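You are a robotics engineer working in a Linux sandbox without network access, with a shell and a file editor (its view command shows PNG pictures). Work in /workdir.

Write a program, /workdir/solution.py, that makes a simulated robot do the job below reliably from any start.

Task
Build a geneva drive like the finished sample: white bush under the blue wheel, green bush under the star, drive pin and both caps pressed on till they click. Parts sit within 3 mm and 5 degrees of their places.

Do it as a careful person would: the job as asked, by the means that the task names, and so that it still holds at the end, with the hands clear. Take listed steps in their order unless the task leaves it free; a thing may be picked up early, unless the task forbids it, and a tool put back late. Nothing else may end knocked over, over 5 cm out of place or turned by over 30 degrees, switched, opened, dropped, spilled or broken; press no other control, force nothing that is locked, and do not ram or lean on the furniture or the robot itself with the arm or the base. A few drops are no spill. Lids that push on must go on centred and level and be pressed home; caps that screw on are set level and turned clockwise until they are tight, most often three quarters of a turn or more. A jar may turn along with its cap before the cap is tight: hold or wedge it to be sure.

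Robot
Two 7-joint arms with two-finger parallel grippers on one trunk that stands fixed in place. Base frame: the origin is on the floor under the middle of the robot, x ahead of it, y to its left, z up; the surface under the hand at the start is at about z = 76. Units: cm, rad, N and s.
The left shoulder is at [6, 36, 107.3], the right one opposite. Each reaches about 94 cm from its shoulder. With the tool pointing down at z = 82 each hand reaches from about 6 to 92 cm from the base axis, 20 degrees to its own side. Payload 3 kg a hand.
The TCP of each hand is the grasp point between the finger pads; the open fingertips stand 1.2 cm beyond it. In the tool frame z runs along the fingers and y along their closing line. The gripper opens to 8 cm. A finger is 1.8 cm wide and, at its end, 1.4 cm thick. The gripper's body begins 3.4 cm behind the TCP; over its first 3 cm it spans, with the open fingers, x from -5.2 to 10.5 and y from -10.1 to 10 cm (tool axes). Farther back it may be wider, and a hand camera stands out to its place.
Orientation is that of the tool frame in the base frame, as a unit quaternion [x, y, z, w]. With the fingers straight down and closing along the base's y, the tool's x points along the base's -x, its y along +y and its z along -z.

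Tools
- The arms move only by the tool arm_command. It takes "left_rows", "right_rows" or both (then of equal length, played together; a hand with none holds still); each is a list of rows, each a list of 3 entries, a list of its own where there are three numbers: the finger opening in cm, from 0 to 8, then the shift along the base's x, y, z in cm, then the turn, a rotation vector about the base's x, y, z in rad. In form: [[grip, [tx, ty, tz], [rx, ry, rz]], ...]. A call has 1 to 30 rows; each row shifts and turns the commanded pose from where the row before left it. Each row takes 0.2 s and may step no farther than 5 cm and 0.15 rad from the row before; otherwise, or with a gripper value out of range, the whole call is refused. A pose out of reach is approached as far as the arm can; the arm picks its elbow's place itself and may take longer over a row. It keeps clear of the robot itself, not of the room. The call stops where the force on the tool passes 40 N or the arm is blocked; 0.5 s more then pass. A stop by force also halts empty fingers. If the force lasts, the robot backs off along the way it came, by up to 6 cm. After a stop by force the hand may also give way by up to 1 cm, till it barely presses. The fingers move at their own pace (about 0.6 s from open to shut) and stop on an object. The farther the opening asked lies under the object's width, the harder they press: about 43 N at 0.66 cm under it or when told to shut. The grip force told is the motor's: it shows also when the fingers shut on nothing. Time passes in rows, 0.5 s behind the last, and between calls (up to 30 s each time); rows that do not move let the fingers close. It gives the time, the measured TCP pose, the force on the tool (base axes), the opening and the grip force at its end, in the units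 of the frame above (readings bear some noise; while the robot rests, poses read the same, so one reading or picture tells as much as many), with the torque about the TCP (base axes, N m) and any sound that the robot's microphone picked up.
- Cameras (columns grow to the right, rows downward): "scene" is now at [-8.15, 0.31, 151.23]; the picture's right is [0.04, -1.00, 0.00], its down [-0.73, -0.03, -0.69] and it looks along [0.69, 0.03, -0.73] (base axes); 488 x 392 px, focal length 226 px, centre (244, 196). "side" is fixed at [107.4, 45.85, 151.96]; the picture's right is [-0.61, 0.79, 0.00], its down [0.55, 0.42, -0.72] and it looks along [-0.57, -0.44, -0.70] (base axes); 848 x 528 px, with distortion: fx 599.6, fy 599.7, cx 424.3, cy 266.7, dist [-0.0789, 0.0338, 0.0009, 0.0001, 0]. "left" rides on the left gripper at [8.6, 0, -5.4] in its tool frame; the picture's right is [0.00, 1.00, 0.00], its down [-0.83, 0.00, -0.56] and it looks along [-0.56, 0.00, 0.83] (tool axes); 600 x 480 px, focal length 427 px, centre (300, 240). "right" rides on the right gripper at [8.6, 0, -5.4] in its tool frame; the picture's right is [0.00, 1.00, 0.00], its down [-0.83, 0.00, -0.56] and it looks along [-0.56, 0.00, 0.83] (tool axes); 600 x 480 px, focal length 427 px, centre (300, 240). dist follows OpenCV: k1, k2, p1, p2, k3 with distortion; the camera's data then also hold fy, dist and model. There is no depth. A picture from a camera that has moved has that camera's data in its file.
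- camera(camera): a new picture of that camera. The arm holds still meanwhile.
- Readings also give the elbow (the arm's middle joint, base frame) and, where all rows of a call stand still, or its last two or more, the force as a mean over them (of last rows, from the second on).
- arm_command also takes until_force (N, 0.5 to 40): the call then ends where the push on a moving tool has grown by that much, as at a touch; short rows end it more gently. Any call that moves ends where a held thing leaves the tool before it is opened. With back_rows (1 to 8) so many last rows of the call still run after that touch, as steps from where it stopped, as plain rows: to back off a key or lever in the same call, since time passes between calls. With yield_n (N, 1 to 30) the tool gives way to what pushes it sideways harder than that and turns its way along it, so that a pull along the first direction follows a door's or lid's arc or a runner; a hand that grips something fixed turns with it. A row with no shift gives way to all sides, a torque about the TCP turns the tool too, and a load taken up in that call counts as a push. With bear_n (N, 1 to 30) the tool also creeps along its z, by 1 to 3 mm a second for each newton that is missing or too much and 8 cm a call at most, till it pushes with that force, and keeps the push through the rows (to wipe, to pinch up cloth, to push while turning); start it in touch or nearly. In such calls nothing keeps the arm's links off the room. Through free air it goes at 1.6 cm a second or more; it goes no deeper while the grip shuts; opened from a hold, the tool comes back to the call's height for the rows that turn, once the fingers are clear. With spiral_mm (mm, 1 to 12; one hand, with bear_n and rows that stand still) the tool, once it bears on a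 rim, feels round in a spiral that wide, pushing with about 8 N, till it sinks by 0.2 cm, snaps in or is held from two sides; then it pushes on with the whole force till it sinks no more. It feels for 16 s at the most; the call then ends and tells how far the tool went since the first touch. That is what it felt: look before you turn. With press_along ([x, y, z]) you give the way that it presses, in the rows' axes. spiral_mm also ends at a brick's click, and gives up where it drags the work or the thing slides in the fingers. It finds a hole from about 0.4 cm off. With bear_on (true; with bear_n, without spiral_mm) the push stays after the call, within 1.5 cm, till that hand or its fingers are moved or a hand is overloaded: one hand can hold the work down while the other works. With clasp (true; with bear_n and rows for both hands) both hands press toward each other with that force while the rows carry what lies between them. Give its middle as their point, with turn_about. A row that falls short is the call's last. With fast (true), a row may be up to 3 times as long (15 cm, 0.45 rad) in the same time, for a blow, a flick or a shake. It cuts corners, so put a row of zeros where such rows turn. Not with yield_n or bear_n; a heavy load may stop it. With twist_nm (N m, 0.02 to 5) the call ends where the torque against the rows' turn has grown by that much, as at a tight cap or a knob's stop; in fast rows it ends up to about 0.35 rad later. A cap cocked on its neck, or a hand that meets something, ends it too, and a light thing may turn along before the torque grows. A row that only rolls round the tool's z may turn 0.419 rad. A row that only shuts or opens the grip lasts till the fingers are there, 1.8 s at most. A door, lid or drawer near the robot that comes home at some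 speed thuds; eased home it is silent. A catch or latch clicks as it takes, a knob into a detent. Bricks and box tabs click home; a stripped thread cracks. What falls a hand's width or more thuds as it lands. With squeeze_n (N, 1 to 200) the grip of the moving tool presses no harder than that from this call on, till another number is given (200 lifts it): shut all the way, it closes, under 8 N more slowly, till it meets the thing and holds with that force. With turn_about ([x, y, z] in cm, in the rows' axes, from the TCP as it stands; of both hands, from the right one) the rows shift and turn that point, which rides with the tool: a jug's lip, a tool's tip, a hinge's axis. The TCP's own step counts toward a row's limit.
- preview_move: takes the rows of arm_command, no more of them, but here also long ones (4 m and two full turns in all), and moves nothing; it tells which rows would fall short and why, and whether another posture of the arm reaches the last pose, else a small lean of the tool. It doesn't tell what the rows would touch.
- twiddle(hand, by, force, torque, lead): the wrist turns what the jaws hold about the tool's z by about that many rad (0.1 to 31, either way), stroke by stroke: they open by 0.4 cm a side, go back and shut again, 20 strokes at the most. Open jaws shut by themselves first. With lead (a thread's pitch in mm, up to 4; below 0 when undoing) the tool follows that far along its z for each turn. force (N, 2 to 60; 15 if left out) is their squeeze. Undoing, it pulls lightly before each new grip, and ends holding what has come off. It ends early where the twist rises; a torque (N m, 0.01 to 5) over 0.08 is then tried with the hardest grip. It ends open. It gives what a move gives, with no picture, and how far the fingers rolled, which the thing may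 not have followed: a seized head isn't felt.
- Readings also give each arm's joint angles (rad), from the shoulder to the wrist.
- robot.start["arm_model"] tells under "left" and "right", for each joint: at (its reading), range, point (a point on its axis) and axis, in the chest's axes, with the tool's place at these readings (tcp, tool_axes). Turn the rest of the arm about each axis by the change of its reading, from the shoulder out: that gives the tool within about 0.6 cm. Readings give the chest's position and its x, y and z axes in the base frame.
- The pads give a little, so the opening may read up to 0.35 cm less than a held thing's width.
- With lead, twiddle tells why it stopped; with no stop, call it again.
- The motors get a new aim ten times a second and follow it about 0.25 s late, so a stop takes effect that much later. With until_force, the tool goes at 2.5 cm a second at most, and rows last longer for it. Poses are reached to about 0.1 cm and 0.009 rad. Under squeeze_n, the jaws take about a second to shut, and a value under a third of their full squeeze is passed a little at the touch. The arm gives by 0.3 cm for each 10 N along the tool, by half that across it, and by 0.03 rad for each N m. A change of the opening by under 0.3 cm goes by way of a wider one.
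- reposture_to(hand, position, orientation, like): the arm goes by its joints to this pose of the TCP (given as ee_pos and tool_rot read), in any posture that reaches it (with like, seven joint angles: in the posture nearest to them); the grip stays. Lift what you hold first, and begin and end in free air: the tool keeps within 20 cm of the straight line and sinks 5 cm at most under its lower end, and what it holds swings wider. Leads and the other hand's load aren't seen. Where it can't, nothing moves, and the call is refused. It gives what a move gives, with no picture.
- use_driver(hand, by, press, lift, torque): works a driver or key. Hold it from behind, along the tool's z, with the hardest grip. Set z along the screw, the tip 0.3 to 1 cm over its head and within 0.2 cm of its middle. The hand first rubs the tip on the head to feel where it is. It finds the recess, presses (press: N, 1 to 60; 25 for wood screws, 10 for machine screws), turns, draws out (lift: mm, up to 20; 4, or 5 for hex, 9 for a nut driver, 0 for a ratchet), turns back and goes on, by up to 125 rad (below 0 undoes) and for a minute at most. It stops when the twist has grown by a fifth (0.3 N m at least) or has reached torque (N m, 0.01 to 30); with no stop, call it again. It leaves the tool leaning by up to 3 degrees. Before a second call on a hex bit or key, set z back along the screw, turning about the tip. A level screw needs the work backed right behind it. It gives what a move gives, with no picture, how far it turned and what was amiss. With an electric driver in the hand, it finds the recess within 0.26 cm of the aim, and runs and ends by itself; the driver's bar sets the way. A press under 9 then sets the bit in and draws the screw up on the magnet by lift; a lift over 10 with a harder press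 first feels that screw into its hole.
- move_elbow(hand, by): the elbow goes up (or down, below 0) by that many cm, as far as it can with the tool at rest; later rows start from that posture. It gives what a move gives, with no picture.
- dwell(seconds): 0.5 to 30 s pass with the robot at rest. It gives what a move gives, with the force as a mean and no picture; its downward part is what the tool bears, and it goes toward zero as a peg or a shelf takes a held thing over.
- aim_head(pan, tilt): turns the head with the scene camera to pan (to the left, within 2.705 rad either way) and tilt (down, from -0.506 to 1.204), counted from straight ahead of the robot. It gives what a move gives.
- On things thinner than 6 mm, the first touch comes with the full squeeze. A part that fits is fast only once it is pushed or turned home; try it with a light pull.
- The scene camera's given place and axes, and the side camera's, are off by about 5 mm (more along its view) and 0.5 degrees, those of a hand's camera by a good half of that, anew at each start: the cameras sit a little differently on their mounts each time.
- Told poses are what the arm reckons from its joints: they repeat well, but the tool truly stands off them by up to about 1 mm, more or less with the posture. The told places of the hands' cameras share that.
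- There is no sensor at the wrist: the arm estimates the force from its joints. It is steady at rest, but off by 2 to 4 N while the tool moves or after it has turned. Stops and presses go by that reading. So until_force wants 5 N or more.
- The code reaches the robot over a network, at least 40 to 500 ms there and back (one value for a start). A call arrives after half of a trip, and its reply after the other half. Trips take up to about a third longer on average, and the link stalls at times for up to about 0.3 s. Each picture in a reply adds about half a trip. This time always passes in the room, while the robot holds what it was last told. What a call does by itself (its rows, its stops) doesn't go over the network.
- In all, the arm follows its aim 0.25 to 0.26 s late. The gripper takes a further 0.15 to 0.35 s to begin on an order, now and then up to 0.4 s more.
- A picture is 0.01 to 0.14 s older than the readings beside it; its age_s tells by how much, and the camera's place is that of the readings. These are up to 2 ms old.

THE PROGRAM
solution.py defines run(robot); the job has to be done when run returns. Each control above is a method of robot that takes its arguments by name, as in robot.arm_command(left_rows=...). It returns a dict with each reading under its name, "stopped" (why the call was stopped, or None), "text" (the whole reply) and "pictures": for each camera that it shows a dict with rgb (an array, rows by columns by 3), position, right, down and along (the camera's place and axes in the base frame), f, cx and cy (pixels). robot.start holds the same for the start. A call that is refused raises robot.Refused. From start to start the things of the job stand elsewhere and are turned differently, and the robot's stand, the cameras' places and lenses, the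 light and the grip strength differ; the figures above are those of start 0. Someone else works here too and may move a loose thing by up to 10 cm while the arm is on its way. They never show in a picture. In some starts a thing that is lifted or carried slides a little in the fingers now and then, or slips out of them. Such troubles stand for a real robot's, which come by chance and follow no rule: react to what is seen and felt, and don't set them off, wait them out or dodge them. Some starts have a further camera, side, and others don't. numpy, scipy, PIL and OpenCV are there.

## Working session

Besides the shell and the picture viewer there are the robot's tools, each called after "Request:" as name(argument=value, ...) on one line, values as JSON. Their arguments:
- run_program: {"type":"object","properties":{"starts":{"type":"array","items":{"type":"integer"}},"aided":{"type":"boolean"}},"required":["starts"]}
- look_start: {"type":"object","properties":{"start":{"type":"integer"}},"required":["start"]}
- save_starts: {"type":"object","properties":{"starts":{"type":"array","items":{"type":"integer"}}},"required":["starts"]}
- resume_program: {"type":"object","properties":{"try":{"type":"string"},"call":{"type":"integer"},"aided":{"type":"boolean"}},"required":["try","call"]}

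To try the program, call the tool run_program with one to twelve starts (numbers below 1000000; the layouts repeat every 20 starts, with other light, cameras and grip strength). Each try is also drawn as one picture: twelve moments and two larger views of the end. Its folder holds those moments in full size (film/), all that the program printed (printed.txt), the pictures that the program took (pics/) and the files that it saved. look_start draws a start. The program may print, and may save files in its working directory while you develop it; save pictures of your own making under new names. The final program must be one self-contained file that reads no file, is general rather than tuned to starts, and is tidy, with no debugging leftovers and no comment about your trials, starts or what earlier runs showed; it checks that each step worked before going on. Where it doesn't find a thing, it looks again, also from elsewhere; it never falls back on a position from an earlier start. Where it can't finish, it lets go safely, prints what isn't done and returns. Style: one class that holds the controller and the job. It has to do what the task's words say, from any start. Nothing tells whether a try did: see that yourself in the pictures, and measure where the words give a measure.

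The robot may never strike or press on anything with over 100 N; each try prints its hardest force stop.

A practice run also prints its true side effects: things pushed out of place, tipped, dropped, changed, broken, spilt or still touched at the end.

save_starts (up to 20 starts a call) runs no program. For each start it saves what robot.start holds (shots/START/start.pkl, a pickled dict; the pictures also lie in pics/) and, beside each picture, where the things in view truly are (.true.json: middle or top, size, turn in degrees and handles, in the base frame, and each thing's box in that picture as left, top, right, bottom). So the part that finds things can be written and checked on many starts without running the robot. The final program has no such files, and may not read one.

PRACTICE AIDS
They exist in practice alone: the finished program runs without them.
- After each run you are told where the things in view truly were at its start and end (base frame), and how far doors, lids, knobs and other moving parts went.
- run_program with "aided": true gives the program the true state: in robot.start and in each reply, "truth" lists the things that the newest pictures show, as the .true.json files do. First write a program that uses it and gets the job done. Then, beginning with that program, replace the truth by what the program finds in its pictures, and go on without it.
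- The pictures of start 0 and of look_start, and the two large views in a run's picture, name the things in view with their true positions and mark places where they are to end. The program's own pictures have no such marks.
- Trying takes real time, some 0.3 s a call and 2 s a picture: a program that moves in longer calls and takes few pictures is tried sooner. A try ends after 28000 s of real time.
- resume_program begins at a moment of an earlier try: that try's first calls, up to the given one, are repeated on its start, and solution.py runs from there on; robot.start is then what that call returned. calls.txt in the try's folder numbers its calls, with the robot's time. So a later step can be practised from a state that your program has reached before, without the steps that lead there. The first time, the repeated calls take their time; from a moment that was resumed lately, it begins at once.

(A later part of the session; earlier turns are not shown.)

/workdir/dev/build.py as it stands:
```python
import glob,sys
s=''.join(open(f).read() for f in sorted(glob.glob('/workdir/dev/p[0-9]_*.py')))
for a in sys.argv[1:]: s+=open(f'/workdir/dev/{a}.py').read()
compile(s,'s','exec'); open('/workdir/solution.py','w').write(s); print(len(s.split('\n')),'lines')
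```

```bash
cd /workdir/dev && cat p3*.py p4*.py
```

```text
# ----------------------------------------------------------------------------------- finding
# A likeness over CERTAIN ends a search, one over RECOGNISED tells a thing anywhere, and one over
# CONFIRMED tells it where it is known to be.

CERTAIN, RECOGNISED, CONFIRMED = 0.68, 0.5, 0.35
ANYHOW = (1, 1, 1, 0.3, 0.3, 0.3)


def best_of(marked):
    return max(marked, key=lambda pair: pair[0])


def find_board(view, near, reach, built):
    """The pose of a board within reach of near, with both wheels on it or not; else None."""
    cell = 0.4
    steps = np.arange(-110, 111) * cell
    points = np.dstack([*np.meshgrid(steps, steps), np.zeros((len(steps),) * 2)]) + near
    pixels, seen = pixels_of(view, points), in_sight(view, points)
    field = edge_field(blurred(sample(view.tone, pixels), 0.8), 0.02)[0] * seen[..., None]
    orange, blue = (cv2.blur(sample(view.masks[colour], pixels).astype(np.float32), (31, 31))
                    for colour in ("orange", "blue"))
    allowed = (orange > 0.1) & (blue > 0.01) if built else orange < 0.1
    allowed &= norm(points - near, axis=2) < reach

    def best_at(yaw):
        stencil = np.zeros((81, 81, 2), np.float32)
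        turn = frame(turn=UP * yaw)[:2, :2].T
        for layer in BOARD_TOP:
            column, row = np.round(layer.xy @ turn / cell + 40).astype(int).T
            x, y = (layer.outward @ turn).T
            stencil[row, column] = np.c_[x * x - y * y, 2 * x * y]
        merit = allowed * sum(cv2.filter2D(field[..., i], -1, stencil[..., i]) for i in (0, 1))
        return merit.max(), frame(points.reshape(-1, 3)[merit.argmax()], UP * yaw)

    def label_brightness(pose):
        x, y = np.meshgrid(np.arange(-8, -6, 0.2), np.arange(-9, 9, 0.2))
        tone = sample(view.tone, pixels_of(view, placed(pose, np.dstack([x, y, 0 * x])))).mean(2)
        on_label = (LABEL(x, y) < 0).any(1)
        return (tone[on_label].mean(0) - tone[~on_label].mean(0)).max()

    def refined(pose):
        pose = refine([view], BOARD_TOP, pose, [1, 1, 0.1, 1e-4, 1e-4, 0.05], (4, 3, 2))
        edges = trace(view, BOARD_TOP, pose)
        return edge_mark(view, edges)[0] * edges.share if edges.share > 0.6 else 0, pose

    rough = best_of(best_at(yaw) for yaw in np.arange(120) * TURN / 120)[1]
    rough = max(rough, rough @ frame(turn=UP * TURN / 2), key=label_brightness)
    mark, pose = best_of(refined(rough @ frame((x, y, 0))) for x, y in product((0, -0.6, 0.6), repeat=2))
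    return pose if mark > (0.5 if built else 0.6) and label_brightness(pose) > 0.1 else None


def patches(view, item):
    """The middles of the patches of the thing's colour and about its size, the largest first."""
    brush = cv2.getStructuringElement(cv2.MORPH_ELLIPSE, (int(0.2 * view.scale) * 2 + 1,) * 2)
    mask = cv2.morphologyEx(view.masks[item.colour], cv2.MORPH_OPEN, brush)
    _, _, stats, middles = cv2.connectedComponentsWithStats(mask)
    sizes = stats[1:, cv2.CC_STAT_AREA] / (item.radius * view.scale) ** 2
    return [middles[1 + i] for i in np.argsort(-sizes)
            if 0.3 < sizes[i] < 14 and in_sight(view, eye_of(view) + 20 * ray_of(view, middles[1 + i]))]


def likeness(views, item, pose, others=()):
    """How well the edges and colours bear out that the thing has this pose (0 to 1)."""
    marks = []
    for view in views:
        edges = trace(view, item.shape, pose, others)
        inner = placed(pose, item.inner)
        inner = inner[in_sight(view, inner, others)]
        if edges.share > 0.3 and len(inner):
            coloured = sample(view.masks[item.colour], pixels_of(view, inner)[None]).mean()
            marks.append(edge_mark(view, edges)[0] * min(1, 0.4 + 2 * coloured))
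    return sum(marks) / max(len(marks), min(len(views), 2))


def likeliest(views, item, poses, others=()):
    """The one of the poses whose edges the views show best."""
    def mark(pose):
        traces = [(view, trace(view, item.shape, pose, others)) for view in views]
        return sum(edge_mark(view, edges)[0] for view, edges in traces if len(edges.own) > 10)
    return max(poses, key=mark)


def flipped(item, pose):
    return pose @ frame(UP * item.height, (TURN / 2, 0, 0))


def slid_to_fit(view, item, pose, reach):
    """The best edge mark within reach of the pose on its level, and the pose that has it."""
    edges = trace(view, item.shape, pose)
    if edges.share < 0.3:
        return 0.0, pose
    steps = np.arange(-reach, reach + 0.01, 0.1) * view.scale
    shifts = np.array(list(product(steps, steps)))
    marks = edge_mark(view, edges, shifts)
    middle = placed(pose, item.middle)
    found = point_at(view, pixels_of(view, middle) + shifts[marks.argmax()], middle[2])
    return marks.max(), shifted(pose, found - middle)


def spun_to_fit(view, item, pose, step, reach):
    """The best pose within reach among the turns of a wheel about its own axis."""
    turns = spun(pose, np.arange(0, item.symmetry, step))
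    return best_of(slid_to_fit(view, item, each, reach) for each in turns)[1]


def find_standing(view, item, level, others=()):
    """The poses in which such a thing is seen to stand upright on this level."""
    spread = [0.5, 0.5, 0.01, 1e-4, 1e-4, 0.1 if item.symmetry else 1e-4]
    guesses = [frame(point_at(view, pixel, level + item.middle[2]) - item.middle)
               for pixel in patches(view, item)[:30]]
    if item.pose is not None:
        guesses.insert(0, frame([*item.pose[:2, 3], level]))
    found = []
    for pose in guesses:
        if any(norm(pose[:2, 3] - known[:2, 3]) < 1.5 * item.radius for known in found):
            continue
        if item.symmetry:
            pose = spun_to_fit(view, item, pose, item.symmetry / 10, 1.5)
            pose = spun_to_fit(view, item, refine([view], item.shape, pose, spread, (4, 2)), 0.06, 0.1)
        else:
            pose = slid_to_fit(view, item, pose, 0.9)[1]
        pose = refine([view], item.shape, pose, spread, (3, 2, 2), others)
        if likeness([view], item, pose, others) > RECOGNISED:
            found.append(pose)
    return found


def crossing(views, points):
    """The point nearest to the lines of sight, one from each view to its point."""
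    rays = [unit(point - eye_of(view)) for view, point in zip(views, points)]
    across = [1.001 * np.eye(3) - np.outer(ray, ray) for ray in rays]
    return np.linalg.solve(sum(across), sum(weight @ point for weight, point in zip(across, points)))


def small_part_guesses(views, item, middle):
    """The likeliest poses near middle of a round part that may be any way up."""
    def slid(pose):
        marks, poses = zip(*(slid_to_fit(view, item, pose, 0.6) for view in views))
        centre = crossing(views, [placed(each, item.middle) for each in poses])
        return sum(marks), shifted(pose, centre - placed(pose, item.middle))

    def leading(poses, count):
        return [pose for _, pose in sorted(map(slid, poses), key=lambda pair: -pair[0])[:count]]

    turns = [tilt * np.array([np.cos(way), np.sin(way), 0]) for tilt in np.linspace(0, np.pi, 9)
             for way in np.linspace(0, TURN, max(1, round(16 * np.sin(tilt))), endpoint=False)]
    coarse = leading([frame(middle, turn) @ frame(-item.middle) for turn in turns], 4)
    return leading([pose @ turned(np.eye(4), (x, y, 0), item.middle)
                    for pose in coarse for x, y in product((-0.13, 0, 0.13), repeat=2)], 8)


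def wheel_guesses(views, item, middle):
    """Poses near middle in which a wheel's plate covers its colour: the best of ever finer draws."""
    plate, random = item.shape[0], np.random.default_rng(0)
    probes = np.array([np.c_[plate.xy + out * plate.outward, np.zeros(len(plate.xy))][::3]
                       for out in (-0.4, 0.5)])
    guesses = []
    for lean in (0.05, 0.25, 0.5):
        mean, spread = np.r_[middle, 0, 0, 0], np.diag(np.square([1.5, 1.5, 2, lean, lean, 0.5]))
        for blur in np.geomspace(1.0, 0.15, 14):
            draws = random.multivariate_normal(mean, spread, 400)
            turns = (Rotation.from_rotvec(draws[:, 3:] * [1, 1, 0])
                     * Rotation.from_rotvec(draws[:, 3:] * UP))
            points = np.einsum("dij,spj->sdpi", turns.as_matrix(), probes) + draws[:, None, :3]
            inside, outside = sum(np.array([sample(cloud, side) for side in pixels_of(view, points)])
                                  for view in views
                                  for cloud in [blurred(view.masks[item.colour], blur * view.scale)])
            best = np.argsort((outside - inside).sum(1))[:40]
            mean, spread = draws[best].mean(0), 0.8 * np.cov(draws[best].T) + 0.3 * spread
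        pose = frame(draws[best[0], :3], turns[best[0]].as_rotvec()) @ frame(-item.middle)
        pose = refine(views, [plate], pose, ANYHOW, (8, 5, 3))
        guesses.append(likeliest(views, item, spun(pose, np.arange(0, item.symmetry, 0.08))))
    return guesses


def right_way_round(views, item, pose):
    """Of a bush's two like poses the more upright, and of a cap's the one that has its dark bore."""
    def bore_darkness(each):
        ring = np.array([frame(turn=UP * angle)[:3, 0] for angle in np.arange(12) * TURN / 12])
        rings = placed(each, [0.65 * ring, 0.2 * ring])
        return sum(np.subtract(*sample(view.tone, pixels_of(view, rings)).mean((1, 2))) - 0.05
                   for view in views if unit(eye_of(view) - each[:3, 3]) @ each[:3, 2] < -0.25)

    if item.shape is SHAFT_CAP:
        return max((pose, flipped(item, pose)), key=bore_darkness)
    return flipped(item, pose) if len(item.shape) == 1 and pose[2, 2] < 0 else pose


def settled(item, pose, levels):
    """The pose made exact where the thing all but stands or lies, or all but rests on a level."""
    off = wrapped(tilt_of(pose), TURN / 4)
    if abs(off) * max(item.radius, item.height / 2) < 0.1:
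        pose = turned(pose, off * unit(np.cross(pose[:3, 2], UP)), placed(pose, item.middle))
    gap = min(levels - placed(pose, item.hull)[:, 2].min(), key=abs)
    return shifted(pose, UP * gap) if abs(gap) < 0.2 else pose


def find_fallen(views, item, table, others):
    """Likeness and pose of a thing that may lie anyhow, from views round it; else 0 and None."""
    def marked(pose):
        framed = sum(in_sight(view, placed(pose, item.hull)).mean() > 0.8 for view in views)
        return likeness(views, item, pose, others) * (framed > 1), pose

    clouds = [blurred(view.masks[item.colour], 0.5 * min(item.radius, 2) * view.scale) for view in views]
    middles = []
    for view in views:
        for pixel in patches(view, item)[:12]:
            line = np.array([point_at(view, pixel, table + height) for height in np.arange(0.4, 8, 0.2)])
            agreement = sum(sample(cloud, pixels_of(each, line)[None])[0] * in_sight(each, line)
                            for cloud, each in zip(clouds, views))
            middles.append((agreement.max(), line[agreement > 0.97 * agreement.max() - 1e-6].mean(0)))

    tried = [placed(other.pose, other.middle) for other in others if other.shape is item.shape]
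    found = [(RECOGNISED, None)]
    for agreement, middle in sorted(middles, key=lambda pair: -pair[0]):
        if agreement < 0.8 or any(norm(middle - old) < 1.2 * item.radius for old in tried):
            continue
        tried.append(middle)
        for pose in (wheel_guesses if item.symmetry else small_part_guesses)(views, item, middle):
            found.append(marked(refine(views, item.shape, pose, ANYHOW, (5, 3, 2, 2), others, item.middle)))
        if best_of(found)[0] > CERTAIN:
            break
    mark, pose = best_of(found)
    if pose is None:
        return 0, None
    pose = refine(views, item.shape, right_way_round(views, item, pose), ANYHOW, (2, 2), others, item.middle)
    return mark, settled(item, pose, table + np.array([0, BOARD_THICKNESS + 0.05]))


# ---------------------------------------------------------------------------------- planning
# A solid is (pose, half sizes, radius, bottom, top): a rectangle, grown by radius and drawn up.

SIDE = {"left": 1, "right": -1}
DOWN = frame(turn=(0, np.pi, 0))
STRETCH = 70.6
IMPOSSIBLE = 100.0


def shoulder_of(hand):
    return np.array([6, 36 * SIDE[hand], 107.3])


def bearing(hand, point):
    x, y, _ = point - shoulder_of(hand)
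    return np.arctan2(y, x)


def posture(hand, tool):
    """The wrist's place, its distance from the shoulder, and the angles of its last two joints."""
    along = tool[:3, 2]
    knuckle = tool[:3, 3] - 20.7 * along - shoulder_of(hand)
    outward = unit(knuckle - (knuckle @ along) * along)
    wrist = knuckle - 8.8 * outward
    stretch = norm(wrist)
    forearm = np.arccos(min(1, (39.3 ** 2 + stretch ** 2 - 32.7 ** 2) / (2 * 39.3 * stretch))) + 0.21
    roll = SIDE[hand] * np.arctan2(np.cross(outward, tool[:3, 0]) @ along, -outward @ tool[:3, 0])
    return Record(wrist=shoulder_of(hand) + wrist, stretch=stretch, roll=wrapped(roll + TURN / 8),
                  bend=np.arctan2(wrist @ outward, wrist @ along) - forearm)


def block(*spans, spacing=1.0):
    """Points on the faces of a box."""
    steps = [np.linspace(low, high, int(np.ceil((high - low) / spacing)) + 1) for low, high in spans]
    points = np.array(list(product(*steps)))
    return points[((points == points.min(0)) | (points == points.max(0))).any(1)]


HAND_BODY = np.vstack([block((-2.1, 2.1), (-10.2, 10.2), (-6, -3.4)),
                       block((-3.1, 3.1), (-10.3, 10.3), (-11, -7), spacing=2),
                       block((-5.3, -2), (-1.9, 1.9), (-7.5, -3.4)),
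                       block((6.6, 10.6), (-2.2, 2.2), (-7.5, -3.4)),
                       block((-4.5, 4.5), (-4.5, 4.5), (-26, -13), spacing=3)])
FINGER = np.vstack([block((-0.9, 0.9), (0, 1.4), (-0.7, 1.2), spacing=0.5),
                    block((-1.05, 1.05), (0.6, 2.6), (-3.4, -2))])


def hand_points(opening):
    finger = FINGER + [0, opening / 2, 0]
    return np.vstack([HAND_BODY, finger, finger * [1, -1, 1]])


def solids_of(item):
    return [(item.pose, (0, 0), layer.radius, *layer.heights[[0, -1]]) for layer in item.shape]


def gaps_to(solids, points):
    """The least distance of the points from each solid."""
    gaps = []
    for pose, half, radius, bottom, top in solids:
        local = (points - pose[:3, 3]) @ pose[:3, :3]
        out = np.hypot(*np.maximum(abs(local[:, :2]) - half, 0).T) - radius
        gaps.append(np.maximum(out, np.maximum(local[:, 2] - top, bottom - local[:, 2])).min())
    return np.array(gaps)


def effort(hand, tool, opening, solids):
    """How awkward a tool pose is for the arm and how cramped; IMPOSSIBLE if it can't be taken."""
    arm, lean = posture(hand, tool), tilt_of(tool @ DOWN)
    if lean > 1.2 or not 28 < arm.stretch < STRETCH or abs(arm.roll) > 2.5 or not -0.35 < arm.bend < 2.8:
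        return IMPOSSIBLE
    gaps = gaps_to(solids, np.vstack([placed(tool, hand_points(opening)), arm.wrist - 7.5 * UP]))
    if gaps.min() < 0.1:
        return IMPOSSIBLE
    cramp = 3 * np.maximum(0, 1 - gaps) ** 2 + 20 * np.maximum(0, 0.35 - gaps)
    return (cramp.sum() + 2 * lean + 0.3 * max(0, arm.stretch - 67)
            + 0.1 * abs(arm.roll - 0.5) + 2 * max(0, 0.3 - arm.bend))


def deepest(part, grasp, poses, margin):
    """The grasp pushed on till the fingertips are margin above what is under them at these poses."""
    beyond = 1.2
    for pose in poses:
        if tilt_of(pose) < 1.0:
            upward, room = UP, part.grip - part.ledge
        else:
            upward = pose[2, :3]
            room = ((grasp[:3, 3] - part.hull) @ upward).max()
        across, _, along = abs(upward @ grasp[:3, :3])
        beyond = min(beyond, (room - margin - 0.9 * across) / max(along, 0.01))
    return grasp @ frame(UP * (beyond - 1.2)) if beyond > -0.15 else None


def grasp_families(part, pose, by_ends):
    """The tool's poses on the part, each to be spun about the part's axis."""
    if by_ends:
        return [frame(UP * part.height / 2, (TURN / 4, 0, 0)) @ frame((aside, 0, 0), UP * roll)
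                for aside in (0, 0.45, -0.45) for roll in (0, TURN / 2)]
    count = 4 if part.symmetry or tilt_of(pose) < 0.02 else 30
    return [frame(UP * part.grip, (0, 0.1 * lean, 0)) @ DOWN for lean in range(-count, count + 1)]


def transfers(part, pose, goal, drops, solids, margin=0.2, by_ends=False):
    """Ways to carry the part from pose to goal, or to a turn of goal that looks the same."""
    steps = np.arange(36) * TURN / 36
    spins = spun(np.eye(4), np.arctan2(pose[2, 1], pose[2, 0]) + steps)
    ends = spun(goal, np.arange(0, TURN - 0.01, part.symmetry) if part.symmetry else steps)
    rests = [pose, goal] if tilt_of(goal) < 0.1 else [pose]
    width = part.height if by_ends else part.width
    ways = []
    for family in grasp_families(part, pose, by_ends):
        grasps = [deepest(part, spin @ family, rests, margin) for spin in spins
                  if (pose @ spin @ family)[2, 2] < -0.35]
        for hand in SIDE:
            picks = sorted(((effort(hand, pose @ grasp, width + 1.2, solids), grasp)
                            for grasp in grasps if grasp is not None), key=lambda pair: pair[0])
            options = [
                Record(hand=hand, grasp=grasp, width=width, goal=end, drop=drop,
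                       cost=cost + drop + effort(hand, shifted(end, UP * drop) @ grasp, width + 0.7, solids))
                for cost, grasp in (picks if part.symmetry else picks[:1]) if cost < IMPOSSIBLE
                for end, drop in product(ends, drops)]
            ways += easiest(options)[:1]
    return easiest(ways)


def easiest(ways):
    return sorted((way for way in ways if way.cost < IMPOSSIBLE), key=lambda way: way.cost)


def resting(part, spot, turn):
    """The part's pose after this turn from upright, with its lowest point level with spot."""
    pose = frame(spot, turn) @ frame(-part.middle)
    return shifted(pose, UP * (spot[2] - placed(pose, part.hull)[:, 2].min()))


def sweep(hand, start, end):
    """Poses from start to end, turning the way round that the wrist allows."""
    def state(tool):
        pose = tool @ DOWN
        middle = bearing(hand, tool[:3, 3]) - SIDE[hand] * TURN / 8
        return np.r_[tool[:3, 3], turn_between(levelled(pose), pose), middle + wrapped(yaw_of(pose) - middle)]

    first, last = state(start), state(end)
    count = int(max(norm((last - first)[:3]) / 2.4, norm((last - first)[3:]) / 0.13)) + 2
    return [frame(now[:3], now[3:6]) @ frame(turn=UP * now[6]) @ DOWN
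            for now in np.linspace(first, last, count)]


def viewpoint(hand, target, distance, yaw, pitch):
    """The tool pose from which the hand's camera sees target, drawn in to where the arm reaches."""
    tool = frame(target, UP * yaw) @ frame(turn=(0, pitch, 0)) @ DOWN
    tool = tool @ frame(distance * np.array([0.56, 0, -0.83]) - [8.6, 0, -5.4])
    inward = -frame(turn=UP * bearing(hand, target))[:3, 0]
    for _ in range(60):
        if posture(hand, tool).stretch > STRETCH:
            tool = shifted(tool, 0.5 * inward)
    return tool
```

```bash
cd /workdir/dev && sed -n 1,330p p5*.py
```

```text
# --------------------------------------------------------------------------------------- job

class GenevaDriveBuilder:
    """Moves the robot and does the job. One hand works at a time while the other is parked."""

    ATTEMPTS = 9
    TOUCH, PRESS = 11, 16

    def __init__(self, robot):
        self.robot, self.reading = robot, robot.start
        self.hand, self.opening, self.clicks = None, 8.0, 0
        self.load, self.hold, self.width = None, None, 0.0
        self.mounts, self.offsets = {}, {hand: np.zeros(3) for hand in SIDE}
        self.board, self.table = None, 76.0
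        self.parts = parts_in_order()
        self.wheel, self.star, self.pin = (self.parts[i] for i in (1, 3, 4))
        self.pin_rest = thing("pin rest", PIN_REST, "slate")
        self.sample, self.sample_parts = None, []

    # Moving

    def read(self, name):
        return np.array(self.reading[f"{self.hand}_{name}"], float)

    def tool(self):
        """The tool's pose, with the small offset that makes both arms agree on the board's place."""
        turn = Rotation.from_quat(self.read("tool_rot")).as_rotvec()
        return frame(self.read("ee_pos") + self.offsets[self.hand], turn)

    def rows_through(self, poses, step, swing=0.145):
        rows = []
        for here, there in zip([self.tool(), *poses], poses):
            shift, turn = there[:3, 3] - here[:3, 3], turn_between(here, there)
            count = int(max(norm(shift) / step, norm(turn) / swing)) + 1
            rows += [[float(self.opening), (shift / count).tolist(), (turn / count).tolist()]] * count
        return rows

    def move(self, *poses, step=3.0, rest=0, **options):
        """Takes the tool through the poses, then rests for some rows. False if it was stopped."""
        rows = self.rows_through(poses, step) + [[float(self.opening), [0, 0, 0], [0, 0, 0]]] * rest
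        for first in range(0, len(rows), 30):
            self.reading = self.robot.arm_command(**{f"{self.hand}_rows": rows[first:first + 30]}, **options)
            heard = str(self.reading.get("heard"))
            self.clicks += "snap" in heard or "click" in heard
            if self.load and "pop" in heard:
                self.load.clicked = False
            if self.reading["stopped"]:
                return False
        return True

    def lower(self, goal, force, step=0.3):
        """Goes down to goal, to a click, or till it bears at one height twice: the force is an estimate."""
        stopped_at, clicks = np.inf, self.clicks
        for _ in range(5):
            if self.move(goal, step=step, until_force=force):
                return True
            if stopped_at - self.tool()[2, 3] < 0.1 or self.clicks > clicks or self.load and not self.holds():
                break
            stopped_at = self.tool()[2, 3]
        return False

    def set_fingers(self, opening):
        self.opening = opening
        self.move(rest=3)

    def raised(self, tool):
        """The tool pose lifted till hand and load pass over all that stands on the bench."""
        points = [placed(tool, hand_points(self.opening)), posture(self.hand, tool).wrist - 7.5 * UP]
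        points = np.vstack(points + ([placed(tool @ self.hold, self.load.hull)] if self.load else []))
        behind = self.board is not None and placed(inv(self.board), points)[:, 0] > 18.5
        return shifted(tool, UP * max(0, (self.table + np.where(behind, 18, 8.8) - points[:, 2]).max()))

    def path(self, start, goal):
        return [self.raised(pose) for pose in sweep(self.hand, start, goal)]

    def reaches(self, poses):
        """Whether the arm, from the posture that it has, can follow these poses."""
        rows = self.rows_through(poses[::-(len(poses) // 30 + 1)][::-1], np.inf, np.inf)
        return "short" not in self.robot.preview_move(**{f"{self.hand}_rows": rows})["text"]

    def reposture(self, goal):
        """Takes the arm by its joints to its plainest posture at goal, if it can go there."""
        plain = [-SIDE[self.hand] * float(bearing(self.hand, goal[:3, 3])), 0, 0, 2.1, 0, 1.0, -0.8]
        with suppress(self.robot.Refused):
            self.reading = self.robot.reposture_to(
                hand=self.hand, position=goal[:3, 3].tolist(),
                orientation=Rotation.from_matrix(goal[:3, :3]).as_quat().tolist(), like=plain)

    def travel(self, goal, rest=0):
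        """Lifts the tool, takes it across and lowers it to goal. False if it didn't get there."""
        path = self.path(self.tool(), goal)
        if not self.reaches(path) and self.move(shifted(path[0], 8 * UP)):
            self.reposture(shifted(path[-1], 8 * UP))
            path = self.path(self.tool(), goal)
        return self.move(*path, goal, rest=rest) and self.is_at(goal)

    def is_at(self, goal):
        return norm((self.tool() - goal)[:3, 3]) < 0.45 and norm(turn_between(self.tool(), goal)) < 0.05

    def raise_elbow(self):
        """Brings the elbow back up, as it drifts to one side in the course of many moves."""
        if abs(self.read("joint angles")[2]) > 0.6:
            with suppress(self.robot.Refused):
                self.reading = self.robot.move_elbow(hand=self.hand, by=20)

    def park(self):
        self.travel(frame((42, 46 * SIDE[self.hand], self.table + 27)) @ DOWN)

    def use(self, hand):
        if hand != self.hand:
            if self.hand:
                self.park()
            self.hand, self.opening = hand, 8.0

    # What is known of the bench

    def others(self, item):
        shafts = [Record(shape=SHAFT, pose=self.board @ frame((*xy, 0))) for xy in (WHEEL_SHAFT, STAR_SHAFT)]
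        return [other for other in (*self.parts, *shafts, self.pin_rest, *self.sample_parts)
                if other is not item and other.pose is not None]

    def others_and_load(self, item):
        held = [Record(shape=self.load.shape, pose=self.tool() @ self.hold)] if self.load else []
        return self.others(item) + held

    def boards(self):
        return [(board, BOARD_HALF, 0, -50, 0) for board in (self.board, self.sample) if board is not None]

    def obstacles(self, part):
        """Table, boards, shafts and things, and the room behind the board, which is kept out of."""
        solids = [(self.board, (200, 200), 0, -50, -BOARD_THICKNESS), *self.boards()]
        solids += [(self.board @ frame((behind + 50, 0, 0)), (50, 200), 0, -50, top)
                   for behind, top in ((12.3, 0), (16, 5.2), (24, 22))]
        return solids + [solid for other in self.others(part) for solid in solids_of(other)]

    def is_on_bench(self, point):
        x, y, _ = placed(inv(self.board), point)
        return -26 < x < 16 and abs(y) < 65

    def is_on_free_table(self, point):
        return self.is_on_bench(point) and gaps_to(self.boards(), point[None]).min() > 0

    # Looking

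    def look(self):
        picture = self.robot.camera(camera=self.hand)["pictures"][self.hand]
        axes = np.transpose([picture[name] for name in ("right", "down", "along")])
        camera = frame(picture["position"], Rotation.from_matrix(axes).as_rotvec())
        if self.hand not in self.mounts:
            told = inv(self.tool()) @ camera
            self.mounts[self.hand] = Record(told=told, true=told.copy())
        mount = self.mounts[self.hand]
        tool = camera @ inv(mount.told)
        tool[:3, 3] = self.tool()[:3, 3]
        return make_view(picture, tool, mount.true, float(self.read("gripper_width")), self.table)

    def look_from(self, target, distance, yaw, pitch):
        self.opening = 8.0
        self.travel(self.raised(viewpoint(self.hand, target, distance, yaw, pitch)), rest=3)
        view = self.look()
        self.raise_elbow()
        return view

    def look_down(self, target, distance=48):
        return self.look_from(np.array([*target[:2], self.table]), distance, 0, 0.35)

    def look_around(self, target, stations=((22, 1.3, 0), (22, -0.8, 0), (22, -2.9, 0))):
        return [self.look_from(target, distance, bearing(self.hand, target) + SIDE[self.hand] * yaw, pitch)
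                for distance, yaw, pitch in stations]

    def note_standing(self, view, items):
        """Brings up to date the places of those things that the view shows standing on the table."""
        for item in items:
            twins = [other.pose[:3, 3] for other in self.others(item) if other.shape is item.shape]
            poses = [pose for pose in find_standing(view, item, self.table)
                     if self.is_on_free_table(pose[:3, 3])
                     and all(norm(pose[:3, 3] - twin) > 1.2 for twin in twins)]
            last = self.board if item.pose is None else item.pose
            if poses:
                pose = min(poses, key=lambda pose: norm((pose - last)[:2, 3]))
                if item.pose is None or norm((pose - last)[:2, 3]) < 12:
                    item.pose = pose

    def measure_board(self, board):
        """Calibrates the hand's camera on the board, and so places the board for this hand."""
        stations = ((34, 0, 0.15), (22, 1.5, 0), (21, 0, -0.3),
                    (21, -1.5, 0), (22, -2.9, 0), (22, -2.9, 0.45))
        for _ in range(3):
            measured, misfit = calibrate(self.look_around(board[:3, 3], stations), board)
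            if misfit < 0.6:
                if self.board is None:
                    self.board, self.table = measured, measured[2, 3] - BOARD_THICKNESS
                self.offsets[self.hand] = (self.board - measured)[:3, 3]
                return self.board
            del self.mounts[self.hand]
        raise RuntimeError("the board can't be measured")

    def survey(self):
        self.use("left")
        self.use("right")
        for target in ((66, 0), (60, 15), (60, -20), (75, 5), (45, 0)):
            board = find_board(self.look_down(target), (*target, self.table + BOARD_THICKNESS), 35, False)
            if board is not None:
                break
        else:
            raise RuntimeError("the board isn't to be seen")
        views = []
        for hand, beside in (("right", -14), ("left", 24)):
            self.use(hand)
            board = self.measure_board(board)
            views.append(self.look_down(placed(board, (0, beside, 0))))
        aside = placed(board, (0, 30, 0))
        self.sample = find_board(views[-1], aside, 35, True)
        if self.sample is None:
            self.sample = find_board(self.look_down(placed(board, (2, 38, 0))), aside, 35, True)
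        if self.sample is not None:
            self.sample_parts = parts_in_order()
            for part in self.sample_parts:
                part.pose = self.sample @ part.seat
        for view in views:
            self.note_standing(view, [item for item in (*self.parts, self.pin_rest) if item.pose is None])
        for part in self.parts:
            if part.pose is None:
                self.search(part, placed(board, (0, 5, 0)))

    def spots_like(self, part, view):
        """Where on the bench the view shows something like the part, the likeliest first."""
        def mark(spot):
            if part.symmetry:
                return -norm(spot - self.board[:3, 3])
            return likeness([view], part, small_part_guesses([view], part, spot)[0])

        twins = [pixels_of(view, placed(other.pose, other.middle))
                 for other in self.others(part) if other.shape is part.shape]
        spots = [point_at(view, pixel, self.table + 1.5) for pixel in patches(view, part)
                 if all(norm(pixel - twin) > part.radius * view.scale for twin in twins)]
        return sorted(filter(self.is_on_bench, spots), key=mark, reverse=True)

    def search(self, part, last_seen):
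        """Looks for a part where it was last and then all over the bench, and finds how it lies."""
        part.pose, tried, found = None, [], [(0, None)]
        places = [(-10, 18, 0), (-10, -18, 0), (8, -20, 0), (8, 22, 0), (-12, 40, 0), (-5, -42, 0)]
        for lookout in (last_seen, *placed(self.board, places)):
            self.use(self.nearer_hand(lookout))
            spots = [spot for spot in self.spots_like(part, self.look_down(lookout, 42))
                     if sum(norm(spot - old) < 3 for old in tried) < 2]
            for spot in spots[:2]:
                tried.append(spot)
                self.use(self.nearer_hand(spot))
                mark, pose = find_fallen(self.look_around(spot), part, self.table, self.others(part))
                if pose is not None and self.is_on_bench(pose[:3, 3]):
                    found.append((mark, pose))
                    if mark > CERTAIN:
                        part.pose = pose
                        return
        part.pose = best_of(found)[1]
        if part.pose is None:
            raise RuntimeError(f"the {part.name} isn't to be seen")

    def nearer_hand(self, point):
        return min(SIDE, key=lambda hand: norm(point - shoulder_of(hand)) - 8 * (hand == self.hand))

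    def board_is_unmoved(self, view):
        """False if the view should show the board's edges and they aren't where they were."""
        edges = trace(view, BOARD_TOP, self.board, self.others_and_load(self.load))
        steps = np.linspace(-0.3, 0.3, 13) * view.scale
        return edges.share < 0.2 or edge_mark(view, edges, list(product(steps, steps))).max() > RECOGNISED

    def follow_board(self):
        """Finds the board again after it has slid, and carries what is fitted on it along."""
        old = self.board
        pose = find_board(self.look_down(old[:3, 3], 38), old[:3, 3], 15, self.star.fitted)
        pose = old if pose is None else shifted(pose, UP * (old - pose)[2, 3])
        views = self.look_around(pose[:3, 3])
        fitted = [part for part in self.parts if part.fitted]
        hiding = [Record(shape=part.shape, pose=pose @ inv(old) @ part.pose) for part in fitted]
        self.board = refine(views, BOARD_TOP, pose, [0.5, 0.5, 1e-3, 1e-5, 1e-5, 0.05], (8, 5, 3, 2), hiding)
        for part in fitted:
            part.pose = self.board @ inv(old) @ part.pose
        if self.wheel.fitted:
            self.measure_wheel(views)
        return views

    def measure_wheel(self, views):
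        """Measures how the wheel is turned on its shaft."""
        wheel, others = self.wheel, self.others_and_load(self.wheel)
        turns = spun(wheel.pose, np.arange(-1.2, 1.21, 0.03))
        wheel.pose = refine(views, wheel.shape, likeliest(views, wheel, turns, others),
                            [0.1, 0.1, 0.01, 1e-4, 1e-4, 0.05], others=others)

    def seat_of(self, part):
        seat = self.board @ part.seat
        if part is self.pin:
            seat[:2, 3] = placed(self.wheel.pose, (CRANK, 0, 0))[:2]
        return seat

    def find_on_seat(self, part, views):
        """Measures a part on its shaft or in its hole. Gives how far aside it seems to stand."""
        seat, others = self.seat_of(part), self.others(part)
        spin = 0.05 if part.symmetry else 1e-4
        lean = 0.1 if part is self.pin and len(views) > 1 else 1e-4
        pose = likeliest(views, part, lifted(seat, np.arange(0, part.entry, 0.1)), others)
        if part.symmetry:
            pose = likeliest(views, part, spun(pose, np.arange(-0.48, 0.5, 0.04)), others)
        part.pose = refine(views, part.shape, pose, [0.01, 0.01, 0.3, lean, lean, spin], (7, 4, 2, 2), others)
        if likeness(views, part, part.pose, others) < RECOGNISED:
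            return np.inf
        free = refine(views, part.shape, part.pose, [0.2, 0.2, 0.05, 1e-4, 1e-4, spin], others=others)
        return norm((free - seat)[:2, 3])

    def check_seat(self, part, last_seen):
        """Finds out where a part is after it was let go over its seat."""
        view = self.look()
        if self.find_on_seat(part, [view]) > 0.15 or not self.is_seated(part):
            if self.find_on_seat(part, self.follow_board()) > 0.3:
                self.search(part, last_seen)

    def is_seated(self, part, height=0.25):
        offset = inv(self.seat_of(part)) @ part.pose
        return (norm(offset[:2, 3]) < 0.3 and -0.5 < offset[2, 3] < height
                and tilt_of(offset) < (0.3 if part is self.pin and part.clicked else 0.15)
                and (not part.symmetry or abs(wrapped(yaw_of(offset), part.symmetry)) < 0.45))

    def is_home(self, part):
        return self.is_seated(part) and part.clicked == part.clicks

    # Planning
```

```bash
cd /workdir/dev && sed -n 331,600p p5*.py
```

```text
    def in_reach(self, pose, way):
        """Whether the arm can take a part at this pose, carry it this way and press it down."""
        self.use(way.hand)
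        pick, place = pose @ way.grasp, shifted(way.goal, UP * way.drop) @ way.grasp
        there, on = (leg[::len(leg) // 12 + 1] + leg[-1:]
                     for leg in (self.path(self.tool(), pick), self.path(pick, place)))
        return self.reaches([*there, pick, *on, shifted(place, -1.5 * UP)])

    def first_in_reach(self, pose, ways):
        return next((way for way in ways[:12] if self.in_reach(pose, way)), None)

    def way_to_seat(self, part, pose):
        seat, solids = self.seat_of(part), self.obstacles(part)
        return (self.first_in_reach(pose, transfers(part, pose, seat, part.drops, solids))
                or self.first_in_reach(pose, transfers(part, pose, seat, part.drops, solids, margin=0.55)))

    def free_spot(self, part):
        """A place on the table in front of the board with room round it."""
        spots = list(product((-13, -15, -17), range(-24, 25, 2), [0.5 - BOARD_THICKNESS]))
        solids = self.obstacles(part)[1:]

        def merit(spot):
            return min(part.radius + 5, gaps_to(solids, spot[None]).min()) - 0.1 * abs(spot[1])
        return max(placed(self.board, spots), key=merit) - 0.5 * UP

    def way_to_table(self, part):
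        """A way to set the part down in the open: more upright if it can be, else handier."""
        spot, solids, tilt = self.free_spot(part), self.obstacles(part), tilt_of(part.pose)

        def goals(*tilts):
            return [resting(part, spot, np.array(axis) * each)
                    for each in tilts for axis in ((1, 0, 0), (-1, 0, 0), (0, 1, 0), (0, -1, 0))]

        def way_to(poses, by_ends=False):
            return self.first_in_reach(part.pose, easiest(
                way for goal in poses
                for way in transfers(part, part.pose, goal, (0, 0.4), solids, by_ends=by_ends)))

        if tilt < 1.0:
            return way_to([frame(spot)])
        if part is self.pin:
            handy = [goal for goal in goals(TURN / 4) if self.way_to_seat(part, goal)]
            return way_to(handy) or way_to(handy, by_ends=True)
        tipping = [1.95] if tilt > 2.2 else [0.45] if part.clicks else [0.45, np.pi - 0.45]
        return way_to(goals(*tipping)) or way_to(goals(TURN / 4)) or way_to(goals(TURN / 4), by_ends=True)

    # Handling

    def holds(self):
        return -0.4 < self.read("gripper_width") - self.width < 0.2

    def is_as_planned(self, part, way, view):
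        """Checks from close by that the part and its neighbours lie as the way takes them to."""
        planned = part.pose
        self.note_standing(view, [item for item in (*self.parts, self.pin_rest) if item.pose is None
                                  or tilt_of(item.pose) < 0.1 and item.pose[2, 3] < self.table + 0.5])
        others = self.others(part)
        part.pose = refine([view], part.shape, slid_to_fit(view, part, part.pose, 0.2)[1],
                           [0.3, 0.3, 0.01, 1e-4, 1e-4, 0.05], (3, 2, 2), others, part.middle)
        if likeness([view], part, part.pose, others) < CONFIRMED:
            self.search(part, planned[:3, 3])
            return False
        spin = yaw_of(inv(planned) @ part.pose)
        visible_spin = wrapped(spin, part.symmetry) if part.symmetry else 0
        part.pose = part.pose @ frame(turn=UP * (visible_spin - spin))
        room = gaps_to(self.obstacles(part), placed(part.pose @ way.grasp, hand_points(self.opening))).min()
        return (room > 0.02 and norm((part.pose - planned)[:3, 3]) < 1
                and norm(turn_between(planned, part.pose)) < 0.15)

    def pick(self, part, way):
        """Grips the part and measures how it sits in the fingers. False if it isn't held."""
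        self.width, self.opening = way.width, way.width + 1.2
        if not (self.travel(self.raised(part.pose @ way.grasp), rest=3)
                and self.is_as_planned(part, way, self.look())
                and self.move(shifted(part.pose @ way.grasp, UP * 3.5), step=2, rest=3)
                and self.is_as_planned(part, way, self.look())):
            return False
        tool = part.pose @ way.grasp
        self.move(shifted(tool, UP * 2.8))
        self.lower(tool, self.TOUCH)
        if self.is_at(tool):
            self.set_fingers(0)
        if not self.holds():
            self.let_go()
            self.search(part, part.pose[:3, 3])
            return False
        view = self.look()
        hold = inv(view.tool) @ part.pose
        grip = placed(hold, UP * part.grip)
        if way.width == part.width:
            squaring = hold[1, 2] * np.cross((0, 1, 0), hold[:3, 2])
            hold = shifted(turned(hold, squaring, grip), (0, -grip[1], 0))
        part.pose = refine([view], part.shape, view.tool @ hold,
                           [0.1, 0.1, 0.002, 1e-4, 1e-4, 0.02 if part.symmetry else 1e-4], (6, 3, 2))
        self.load, self.hold = part, inv(view.tool) @ part.pose
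        return True

    def let_go(self):
        self.set_fingers(min(8, max(self.width + 0.7, self.opening)))
        self.load = None
        self.move(self.raised(shifted(self.tool(), UP * 6)), step=2, rest=3)
        self.raise_elbow()

    def set_down(self, part, way=None):
        """Sets the held part down at the way's goal, or where it came from, and finds it there."""
        pose = way.goal if way else part.pose
        if self.travel(shifted(pose, 2 * UP) @ inv(self.hold)):
            self.lower(pose @ inv(self.hold), self.TOUCH)
        last_seen = (self.tool() @ self.hold)[:3, 3]
        self.let_go()
        self.search(part, last_seen)

    def check_hold(self, part, view):
        """Measures anew how the part sits in the fingers. False if it isn't recognised there."""
        spin = 0.05 if part.symmetry else 1e-4
        pose = likeliest([view], part, lifted(view.tool @ self.hold, np.arange(0.6, -part.slack, -0.06)))
        if part.symmetry:
            pose = likeliest([view], part, spun(pose, np.arange(-0.3, 0.31, 0.03)))
        slid = refine([view], part.shape, pose, [0.002, 0.002, 0.3, 1e-4, 1e-4, spin])
        askew = refine([view], part.shape, slid_to_fit(view, part, slid, 0.8)[1],
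                       [0.3, 0.3, 0.3, 0.1, 0.1, spin], (12, 8, 5, 3, 2, 2), pivot=UP * part.grip)
        mark, pose = best_of([(likeness([view], part, slid) + 0.1, slid),
                              (likeness([view], part, askew), askew)])
        recognised = mark > (RECOGNISED if tilt_of(view.tool @ DOWN) < 0.35 else CONFIRMED)
        if recognised:
            self.hold = inv(view.tool) @ pose
        return recognised

    def put_on(self, part, way):
        """Carries the held part over its seat, lowers or presses it home, lets go and looks."""
        seat, engaged = way.goal.copy(), False
        for _ in range(2):
            seat[:3, 3] = self.seat_of(part)[:3, 3]
            over = shifted(seat, UP * (part.entry + part.slack + 0.2))
            if self.travel(over @ inv(self.hold), rest=3) and self.holds():
                view = self.look()
                if self.check_hold(part, view) and self.board_is_unmoved(view):
                    if part is self.pin and tilt_of(view.tool @ DOWN) < 0.35:
                        self.measure_wheel([view])
                        seat[:3, 3] = self.seat_of(part)[:3, 3]
                    engaged = self.insert(part, seat, way.drop)
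            if engaged or not self.holds():
                break
        else:
            self.set_down(part)
            self.follow_board()
            return
        if part is self.pin and part.clicked:
            self.turn_crank()
        last_seen = (self.tool() @ self.hold)[:3, 3]
        self.let_go()
        if engaged:
            self.check_seat(part, last_seen)
        else:
            self.search(part, last_seen)
            self.follow_board()

    def insert(self, part, seat, drop):
        """Lowers the part onto its seat, feeling for the bore if it catches. True once it is on."""
        tool, clicks = seat @ inv(self.hold), self.clicks
        depth, force, step = (-1.5, self.PRESS, 0.15) if part.clicks else (drop, self.TOUCH, 0.3)

        def short():
            return (self.tool() - tool)[2, 3]

        def is_on():
            return self.clicks > clicks or short() < part.entry - 0.45

        for above in (0.8, 0.35):
            self.lower(shifted(tool, UP * (part.entry + above)), self.TOUCH, 0.7)
        if not self.move(shifted(tool, UP * depth), step=step, until_force=force) and self.clicks == clicks:
            self.lower(shifted(tool, UP * depth), force + 3, step)
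        if not is_on() and self.holds():
            self.move(rest=30, spiral_mm=4, bear_n=force, press_along=[0, 0, -1])
        part.clicked = part.clicks and self.clicks > clicks
        if part.clicks and not part.clicked and self.holds() and self.check_hold(part, self.look()):
            tool = seat @ inv(self.hold)
        return is_on()

    def crank_error(self, pin):
        """How far the wheel has to turn for the pin to come from this pose to its place."""
        x, y, _ = placed(inv(self.board @ self.wheel.seat), pin[:3, 3])
        return -np.arctan2(y, x)

    def turn_crank(self):
        """Sets the pin, which stands in the wheel and is held, upright and turns it to its place."""
        self.move(levelled(self.tool() @ self.hold) @ inv(self.hold), until_force=self.PRESS)
        for _ in range(3):
            pin = self.tool() @ self.hold
            angle, arm = self.crank_error(pin), (pin - self.board @ self.wheel.seat)[:3, 3]
            if abs(angle) > 0.03:
                steps = np.linspace(0, angle, int(abs(angle) / 0.12) + 2)[1:]
                self.move(*(shifted(self.tool(), placed(frame(turn=UP * step), arm) - arm) for step in steps),
                          until_force=self.PRESS)
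        self.note_crank(self.tool() @ self.hold)

    def note_crank(self, pin):
        self.wheel.pose = self.board @ self.wheel.seat @ frame(turn=-UP * self.crank_error(pin))

    def push_home(self, part, way):
        """Presses on the top of a pin or cap that is on but hasn't clicked, with shut fingers."""
        tool, clicks = way.goal @ way.grasp, self.clicks
        tool[:3, 3] = placed(self.seat_of(part), UP * part.height) - 1.2 * tool[:3, 2]
        self.opening = 0.0
        self.travel(shifted(tool, UP * (part.entry + 1)), rest=3)
        self.lower(shifted(tool, -1.5 * UP), 1.6 * self.PRESS, 0.15)
        part.clicked = self.clicks > clicks or (self.tool() - tool)[2, 3] < 0.1
        self.move(shifted(self.tool(), UP * 5))
        self.set_fingers(8.0)
        self.check_seat(part, part.pose[:3, 3])

    # The job

    def fit(self, part):
        for _ in range(self.ATTEMPTS):
            if self.is_home(part):
                part.fitted = True
                return
            direct = part is self.pin or tilt_of(part.pose) < 1.0
            to_seat = self.way_to_seat(part, part.pose) if direct else None
            way = to_seat or self.way_to_table(part)
            if way is None:
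                raise RuntimeError(f"the {part.name} lies where no hand can take it")
            if to_seat and part.clicks and self.is_seated(part, part.entry + 0.1):
                self.push_home(part, way)
            elif self.pick(part, way):
                (self.put_on if to_seat else self.set_down)(part, way)
        raise RuntimeError(f"the {part.name} doesn't go on")

    def inspect(self):
        """Checks the whole drive from three sides, and sets the pin right if it leans or is off."""
        for _ in range(4):
            views = self.follow_board()
            amiss = [part for part in (self.wheel, *self.parts[3:])
                     if self.find_on_seat(part, views) > 0.3 or not self.is_home(part)]
            for part in amiss:
                part.fitted = False
                self.search(part, part.pose[:3, 3])
                self.fit(part)
            if max(abs(self.crank_error(self.pin.pose)), tilt_of(self.pin.pose)) > 0.045:
                way = self.way_to_seat(self.pin, self.pin.pose)
                if way and self.pick(self.pin, way):
                    self.turn_crank()
                    self.let_go()
            elif not amiss:
                return
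        raise RuntimeError("the drive doesn't stand as the sample does")

    def run(self):
        try:
            self.survey()
            for part in self.parts:
                self.fit(part)
            self.inspect()
        except (RuntimeError, self.robot.Refused) as trouble:
            left = ", ".join(part.name for part in self.parts if not part.fitted) or "the last check"
            print(f"Stopped: {trouble}. Not done: {left}.")
            if self.load:
                self.travel(shifted(self.load.pose, 2 * UP) @ inv(self.hold))
                self.lower(self.load.pose @ inv(self.hold), self.TOUCH)
                self.let_go()
        self.opening = 8.0
        self.park()


def run(robot):
    GenevaDriveBuilder(robot).run()
```

```bash
cd /workdir/dev && python build.py harness && cat harness.py | head -80 && ls /workdir/runs | tail -5
```

```text
1515 lines


# ================= dev harness =================
import pickle, time, traceback, functools
np.set_printoptions(precision=2, suppress=True, linewidth=200)
LOG = open('log.txt', 'w'); JL = open('joints.txt', 'w')
TN = {'white bush':'short bush','blue wheel':'drive wheel','green bush':'long bush','star':'star wheel','drive pin':'drive pin',"wheel's cap":'shaft cap',"star's cap":'shaft cap','pin rest':'pin rest'}
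def log(*a): print(*a, file=LOG, flush=True)
def ps(p): return 'None' if p is None else '%s t%.0f y%.1f' % (p[:3,3], np.degrees(tilt_of(p)), np.degrees(yaw_of(p)))
_lk = likeness; LAST = []
def likeness(*a, **k):
    r = _lk(*a, **k); LAST.append(round(float(r), 2)); return r
_cal = calibrate
def calibrate(v, b):
    r = _cal(v, b); log('cal', ps(r[0]), round(r[1], 2), v[0].mount[:3, 3]); return r
class Spy:
    def __init__(s, robot): s.r = robot; s.start = robot.start; s.Refused = robot.Refused; s.truth = robot.start.get('truth'); s.n = 0
    def __getattr__(s, name):
        def call(**k):
            s.n += 1; r = getattr(s.r, name)(**k)
            if name == 'camera': s.truth = r.get('truth'); s.pic = r['pictures'][k['camera']]
            elif name == 'arm_command':
                h = 'left' if 'left_rows' in k else 'right'; o = {a: b for a, b in k.items() if 'rows' not in a}
                if r['stopped'] or r.get('heard') or 'bear_n' in o or (o and VERBOSE):
                    log('    #%d' % s.n, r['t'], o, r[h + '_ee_pos'], 'F', r[h + '_ft_force'], 'w', r[h + '_gripper_width'], r.get('heard') or '', (r['stopped'] or '')[11:75])
                if 'spiral_mm' in o: log('     ', [l for l in r['text'].split('\n') if not l.startswith(('left', 'right', 'chest', 'head', 't:', 'truth'))][:2])
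            elif name == 'preview_move': 'short' in r['text'] and log('    preview #%d' % s.n, r['text'][:5], r['text'][r['text'].find('('):][:150].replace(' (1 is at the shoulder)', ''))
            if name == 'reposture_to': log('    REPOSTURE #%d' % s.n, k['hand'], np.array(k['position']), r[k['hand'] + '_joint angles'], r['stopped'])
            if name == 'move_elbow': print('elbow', r['stopped'], file=JL)
            if name in ('arm_command', 'reposture_to', 'move_elbow'): print(s.n, *[np.array(r[h + n]) for h in ('left', 'right') for n in ('_ee_pos', '_joint angles')], file=JL, flush=True)
            return r
        return call
VERBOSE = False
class Dev(GenevaDriveBuilder):
    def look(s):
        v = super().look(); d = dict(s.robot.pic); import sys
        d.update(rgb=cv2.imencode('.png', d['rgb'])[1], truth=s.robot.truth, hand=s.hand, tool=v.tool, mount=v.mount.copy(), opening=v.opening, table=s.table,
                 board=s.board, hold=s.hold, poses=[p.pose for p in s.parts])
        f = sys._getframe(1)
        while f.f_code.co_name.startswith(('look', '<', 'wrap')): f = f.f_back
        pickle.dump(d, open('shot_%03d_%s.pkl' % (s.robot.n, f.f_code.co_name), 'wb'))
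        return v
    def err(s, part, pose):
        T = [x for x in s.robot.truth or [] if x['name'] == TN[part.name]]
        if pose is None or not T: return ps(pose) + (' TRUE %s' % [(x['centre'], x['tilt']) for x in T] if T else '')
        c = placed(pose, UP * (part.height / 2)); x = min(T, key=lambda x: norm(c - x['centre']))
        return ps(pose) + ' err %s tt%s' % (c - x['centre'], x['tilt']) + (' yerr %.1f' % np.degrees(wrapped(yaw_of(pose) - np.radians(x['yaw'] + (30 if part.symmetry < 2 else 0)), part.symmetry)) if part.symmetry else '')
def spy(name, after):
    base = getattr(GenevaDriveBuilder, name, None)
    def wrap(s, *a, **k):
        r = base(s, *a, **k); log(' #%d t%.0f %s' % (s.robot.n, s.reading['t'], s.hand[0]), name, r if isinstance(r, (bool, np.bool_)) else round(r, 2) if isinstance(r, float) else '', after(s, r, *a), 'L', LAST[-2:]); LAST.clear(); return r
    if base: setattr(Dev, name, wrap)
spy('survey', lambda s, r: 'sample ' + ps(s.sample) + ''.join('\n   ' + p.name + ' ' + ps(p.pose) for p in (*s.parts, s.pin_rest)))
spy('pick', lambda s, r, p, w: s.err(p, s.tool() @ s.hold if r else p.pose) + (' hold %s w %.2f f %.0f' % (placed(s.hold, UP * p.grip), s.read('gripper_width'), s.read('gripper_force')) if r else ''))
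spy('check_hold', lambda s, r, p, *a: s.err(p, s.tool() @ s.hold) + ' hold %s' % placed(s.hold, UP * p.grip))
spy('insert', lambda s, r, p, seat, *a: 'off %s' % ((s.tool() @ s.hold - seat)[:3, 3]))
spy('measure_wheel', lambda s, r, *a: s.err(s.parts[1], s.parts[1].pose))
spy('find_on_seat', lambda s, r, p, *a: s.err(p, p.pose) + ' off %s' % ((p.pose - s.seat_of(p))[:3, 3]))
for _n in ('search', 'set_down', 'push_home'): spy(_n, lambda s, r, p, *a: s.err(p, p.pose))
for _n in ('way_to_seat', 'way_to_table'): spy(_n, lambda s, w, p, *a: p.name + ' cpu%.0f ' % time.process_time() + ('NONE' if w is None else '%s %.1f leans %.2f %.2f goal t%.0f drop %s w%.1f' % (w.hand[0], w.cost, tilt_of((a[0] if a else p.pose) @ w.grasp @ DOWN), tilt_of(w.goal @ w.grasp @ DOWN), np.degrees(tilt_of(w.goal)), w.drop, w.width)))
spy('turn_crank', lambda s, r, *a: ps(s.wheel.pose))
spy('follow_board', lambda s, r: ps(s.board))
spy('inspect', lambda s, r: s.err(s.wheel, s.wheel.pose))
def run(robot):
    try: Dev(Spy(robot)).run(); log('cpu', time.process_time())
    except Exception: log(traceback.format_exc()); print(traceback.format_exc()[-600:])
031_start414
031_start415
031_start416
031_start417
031_start419
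```

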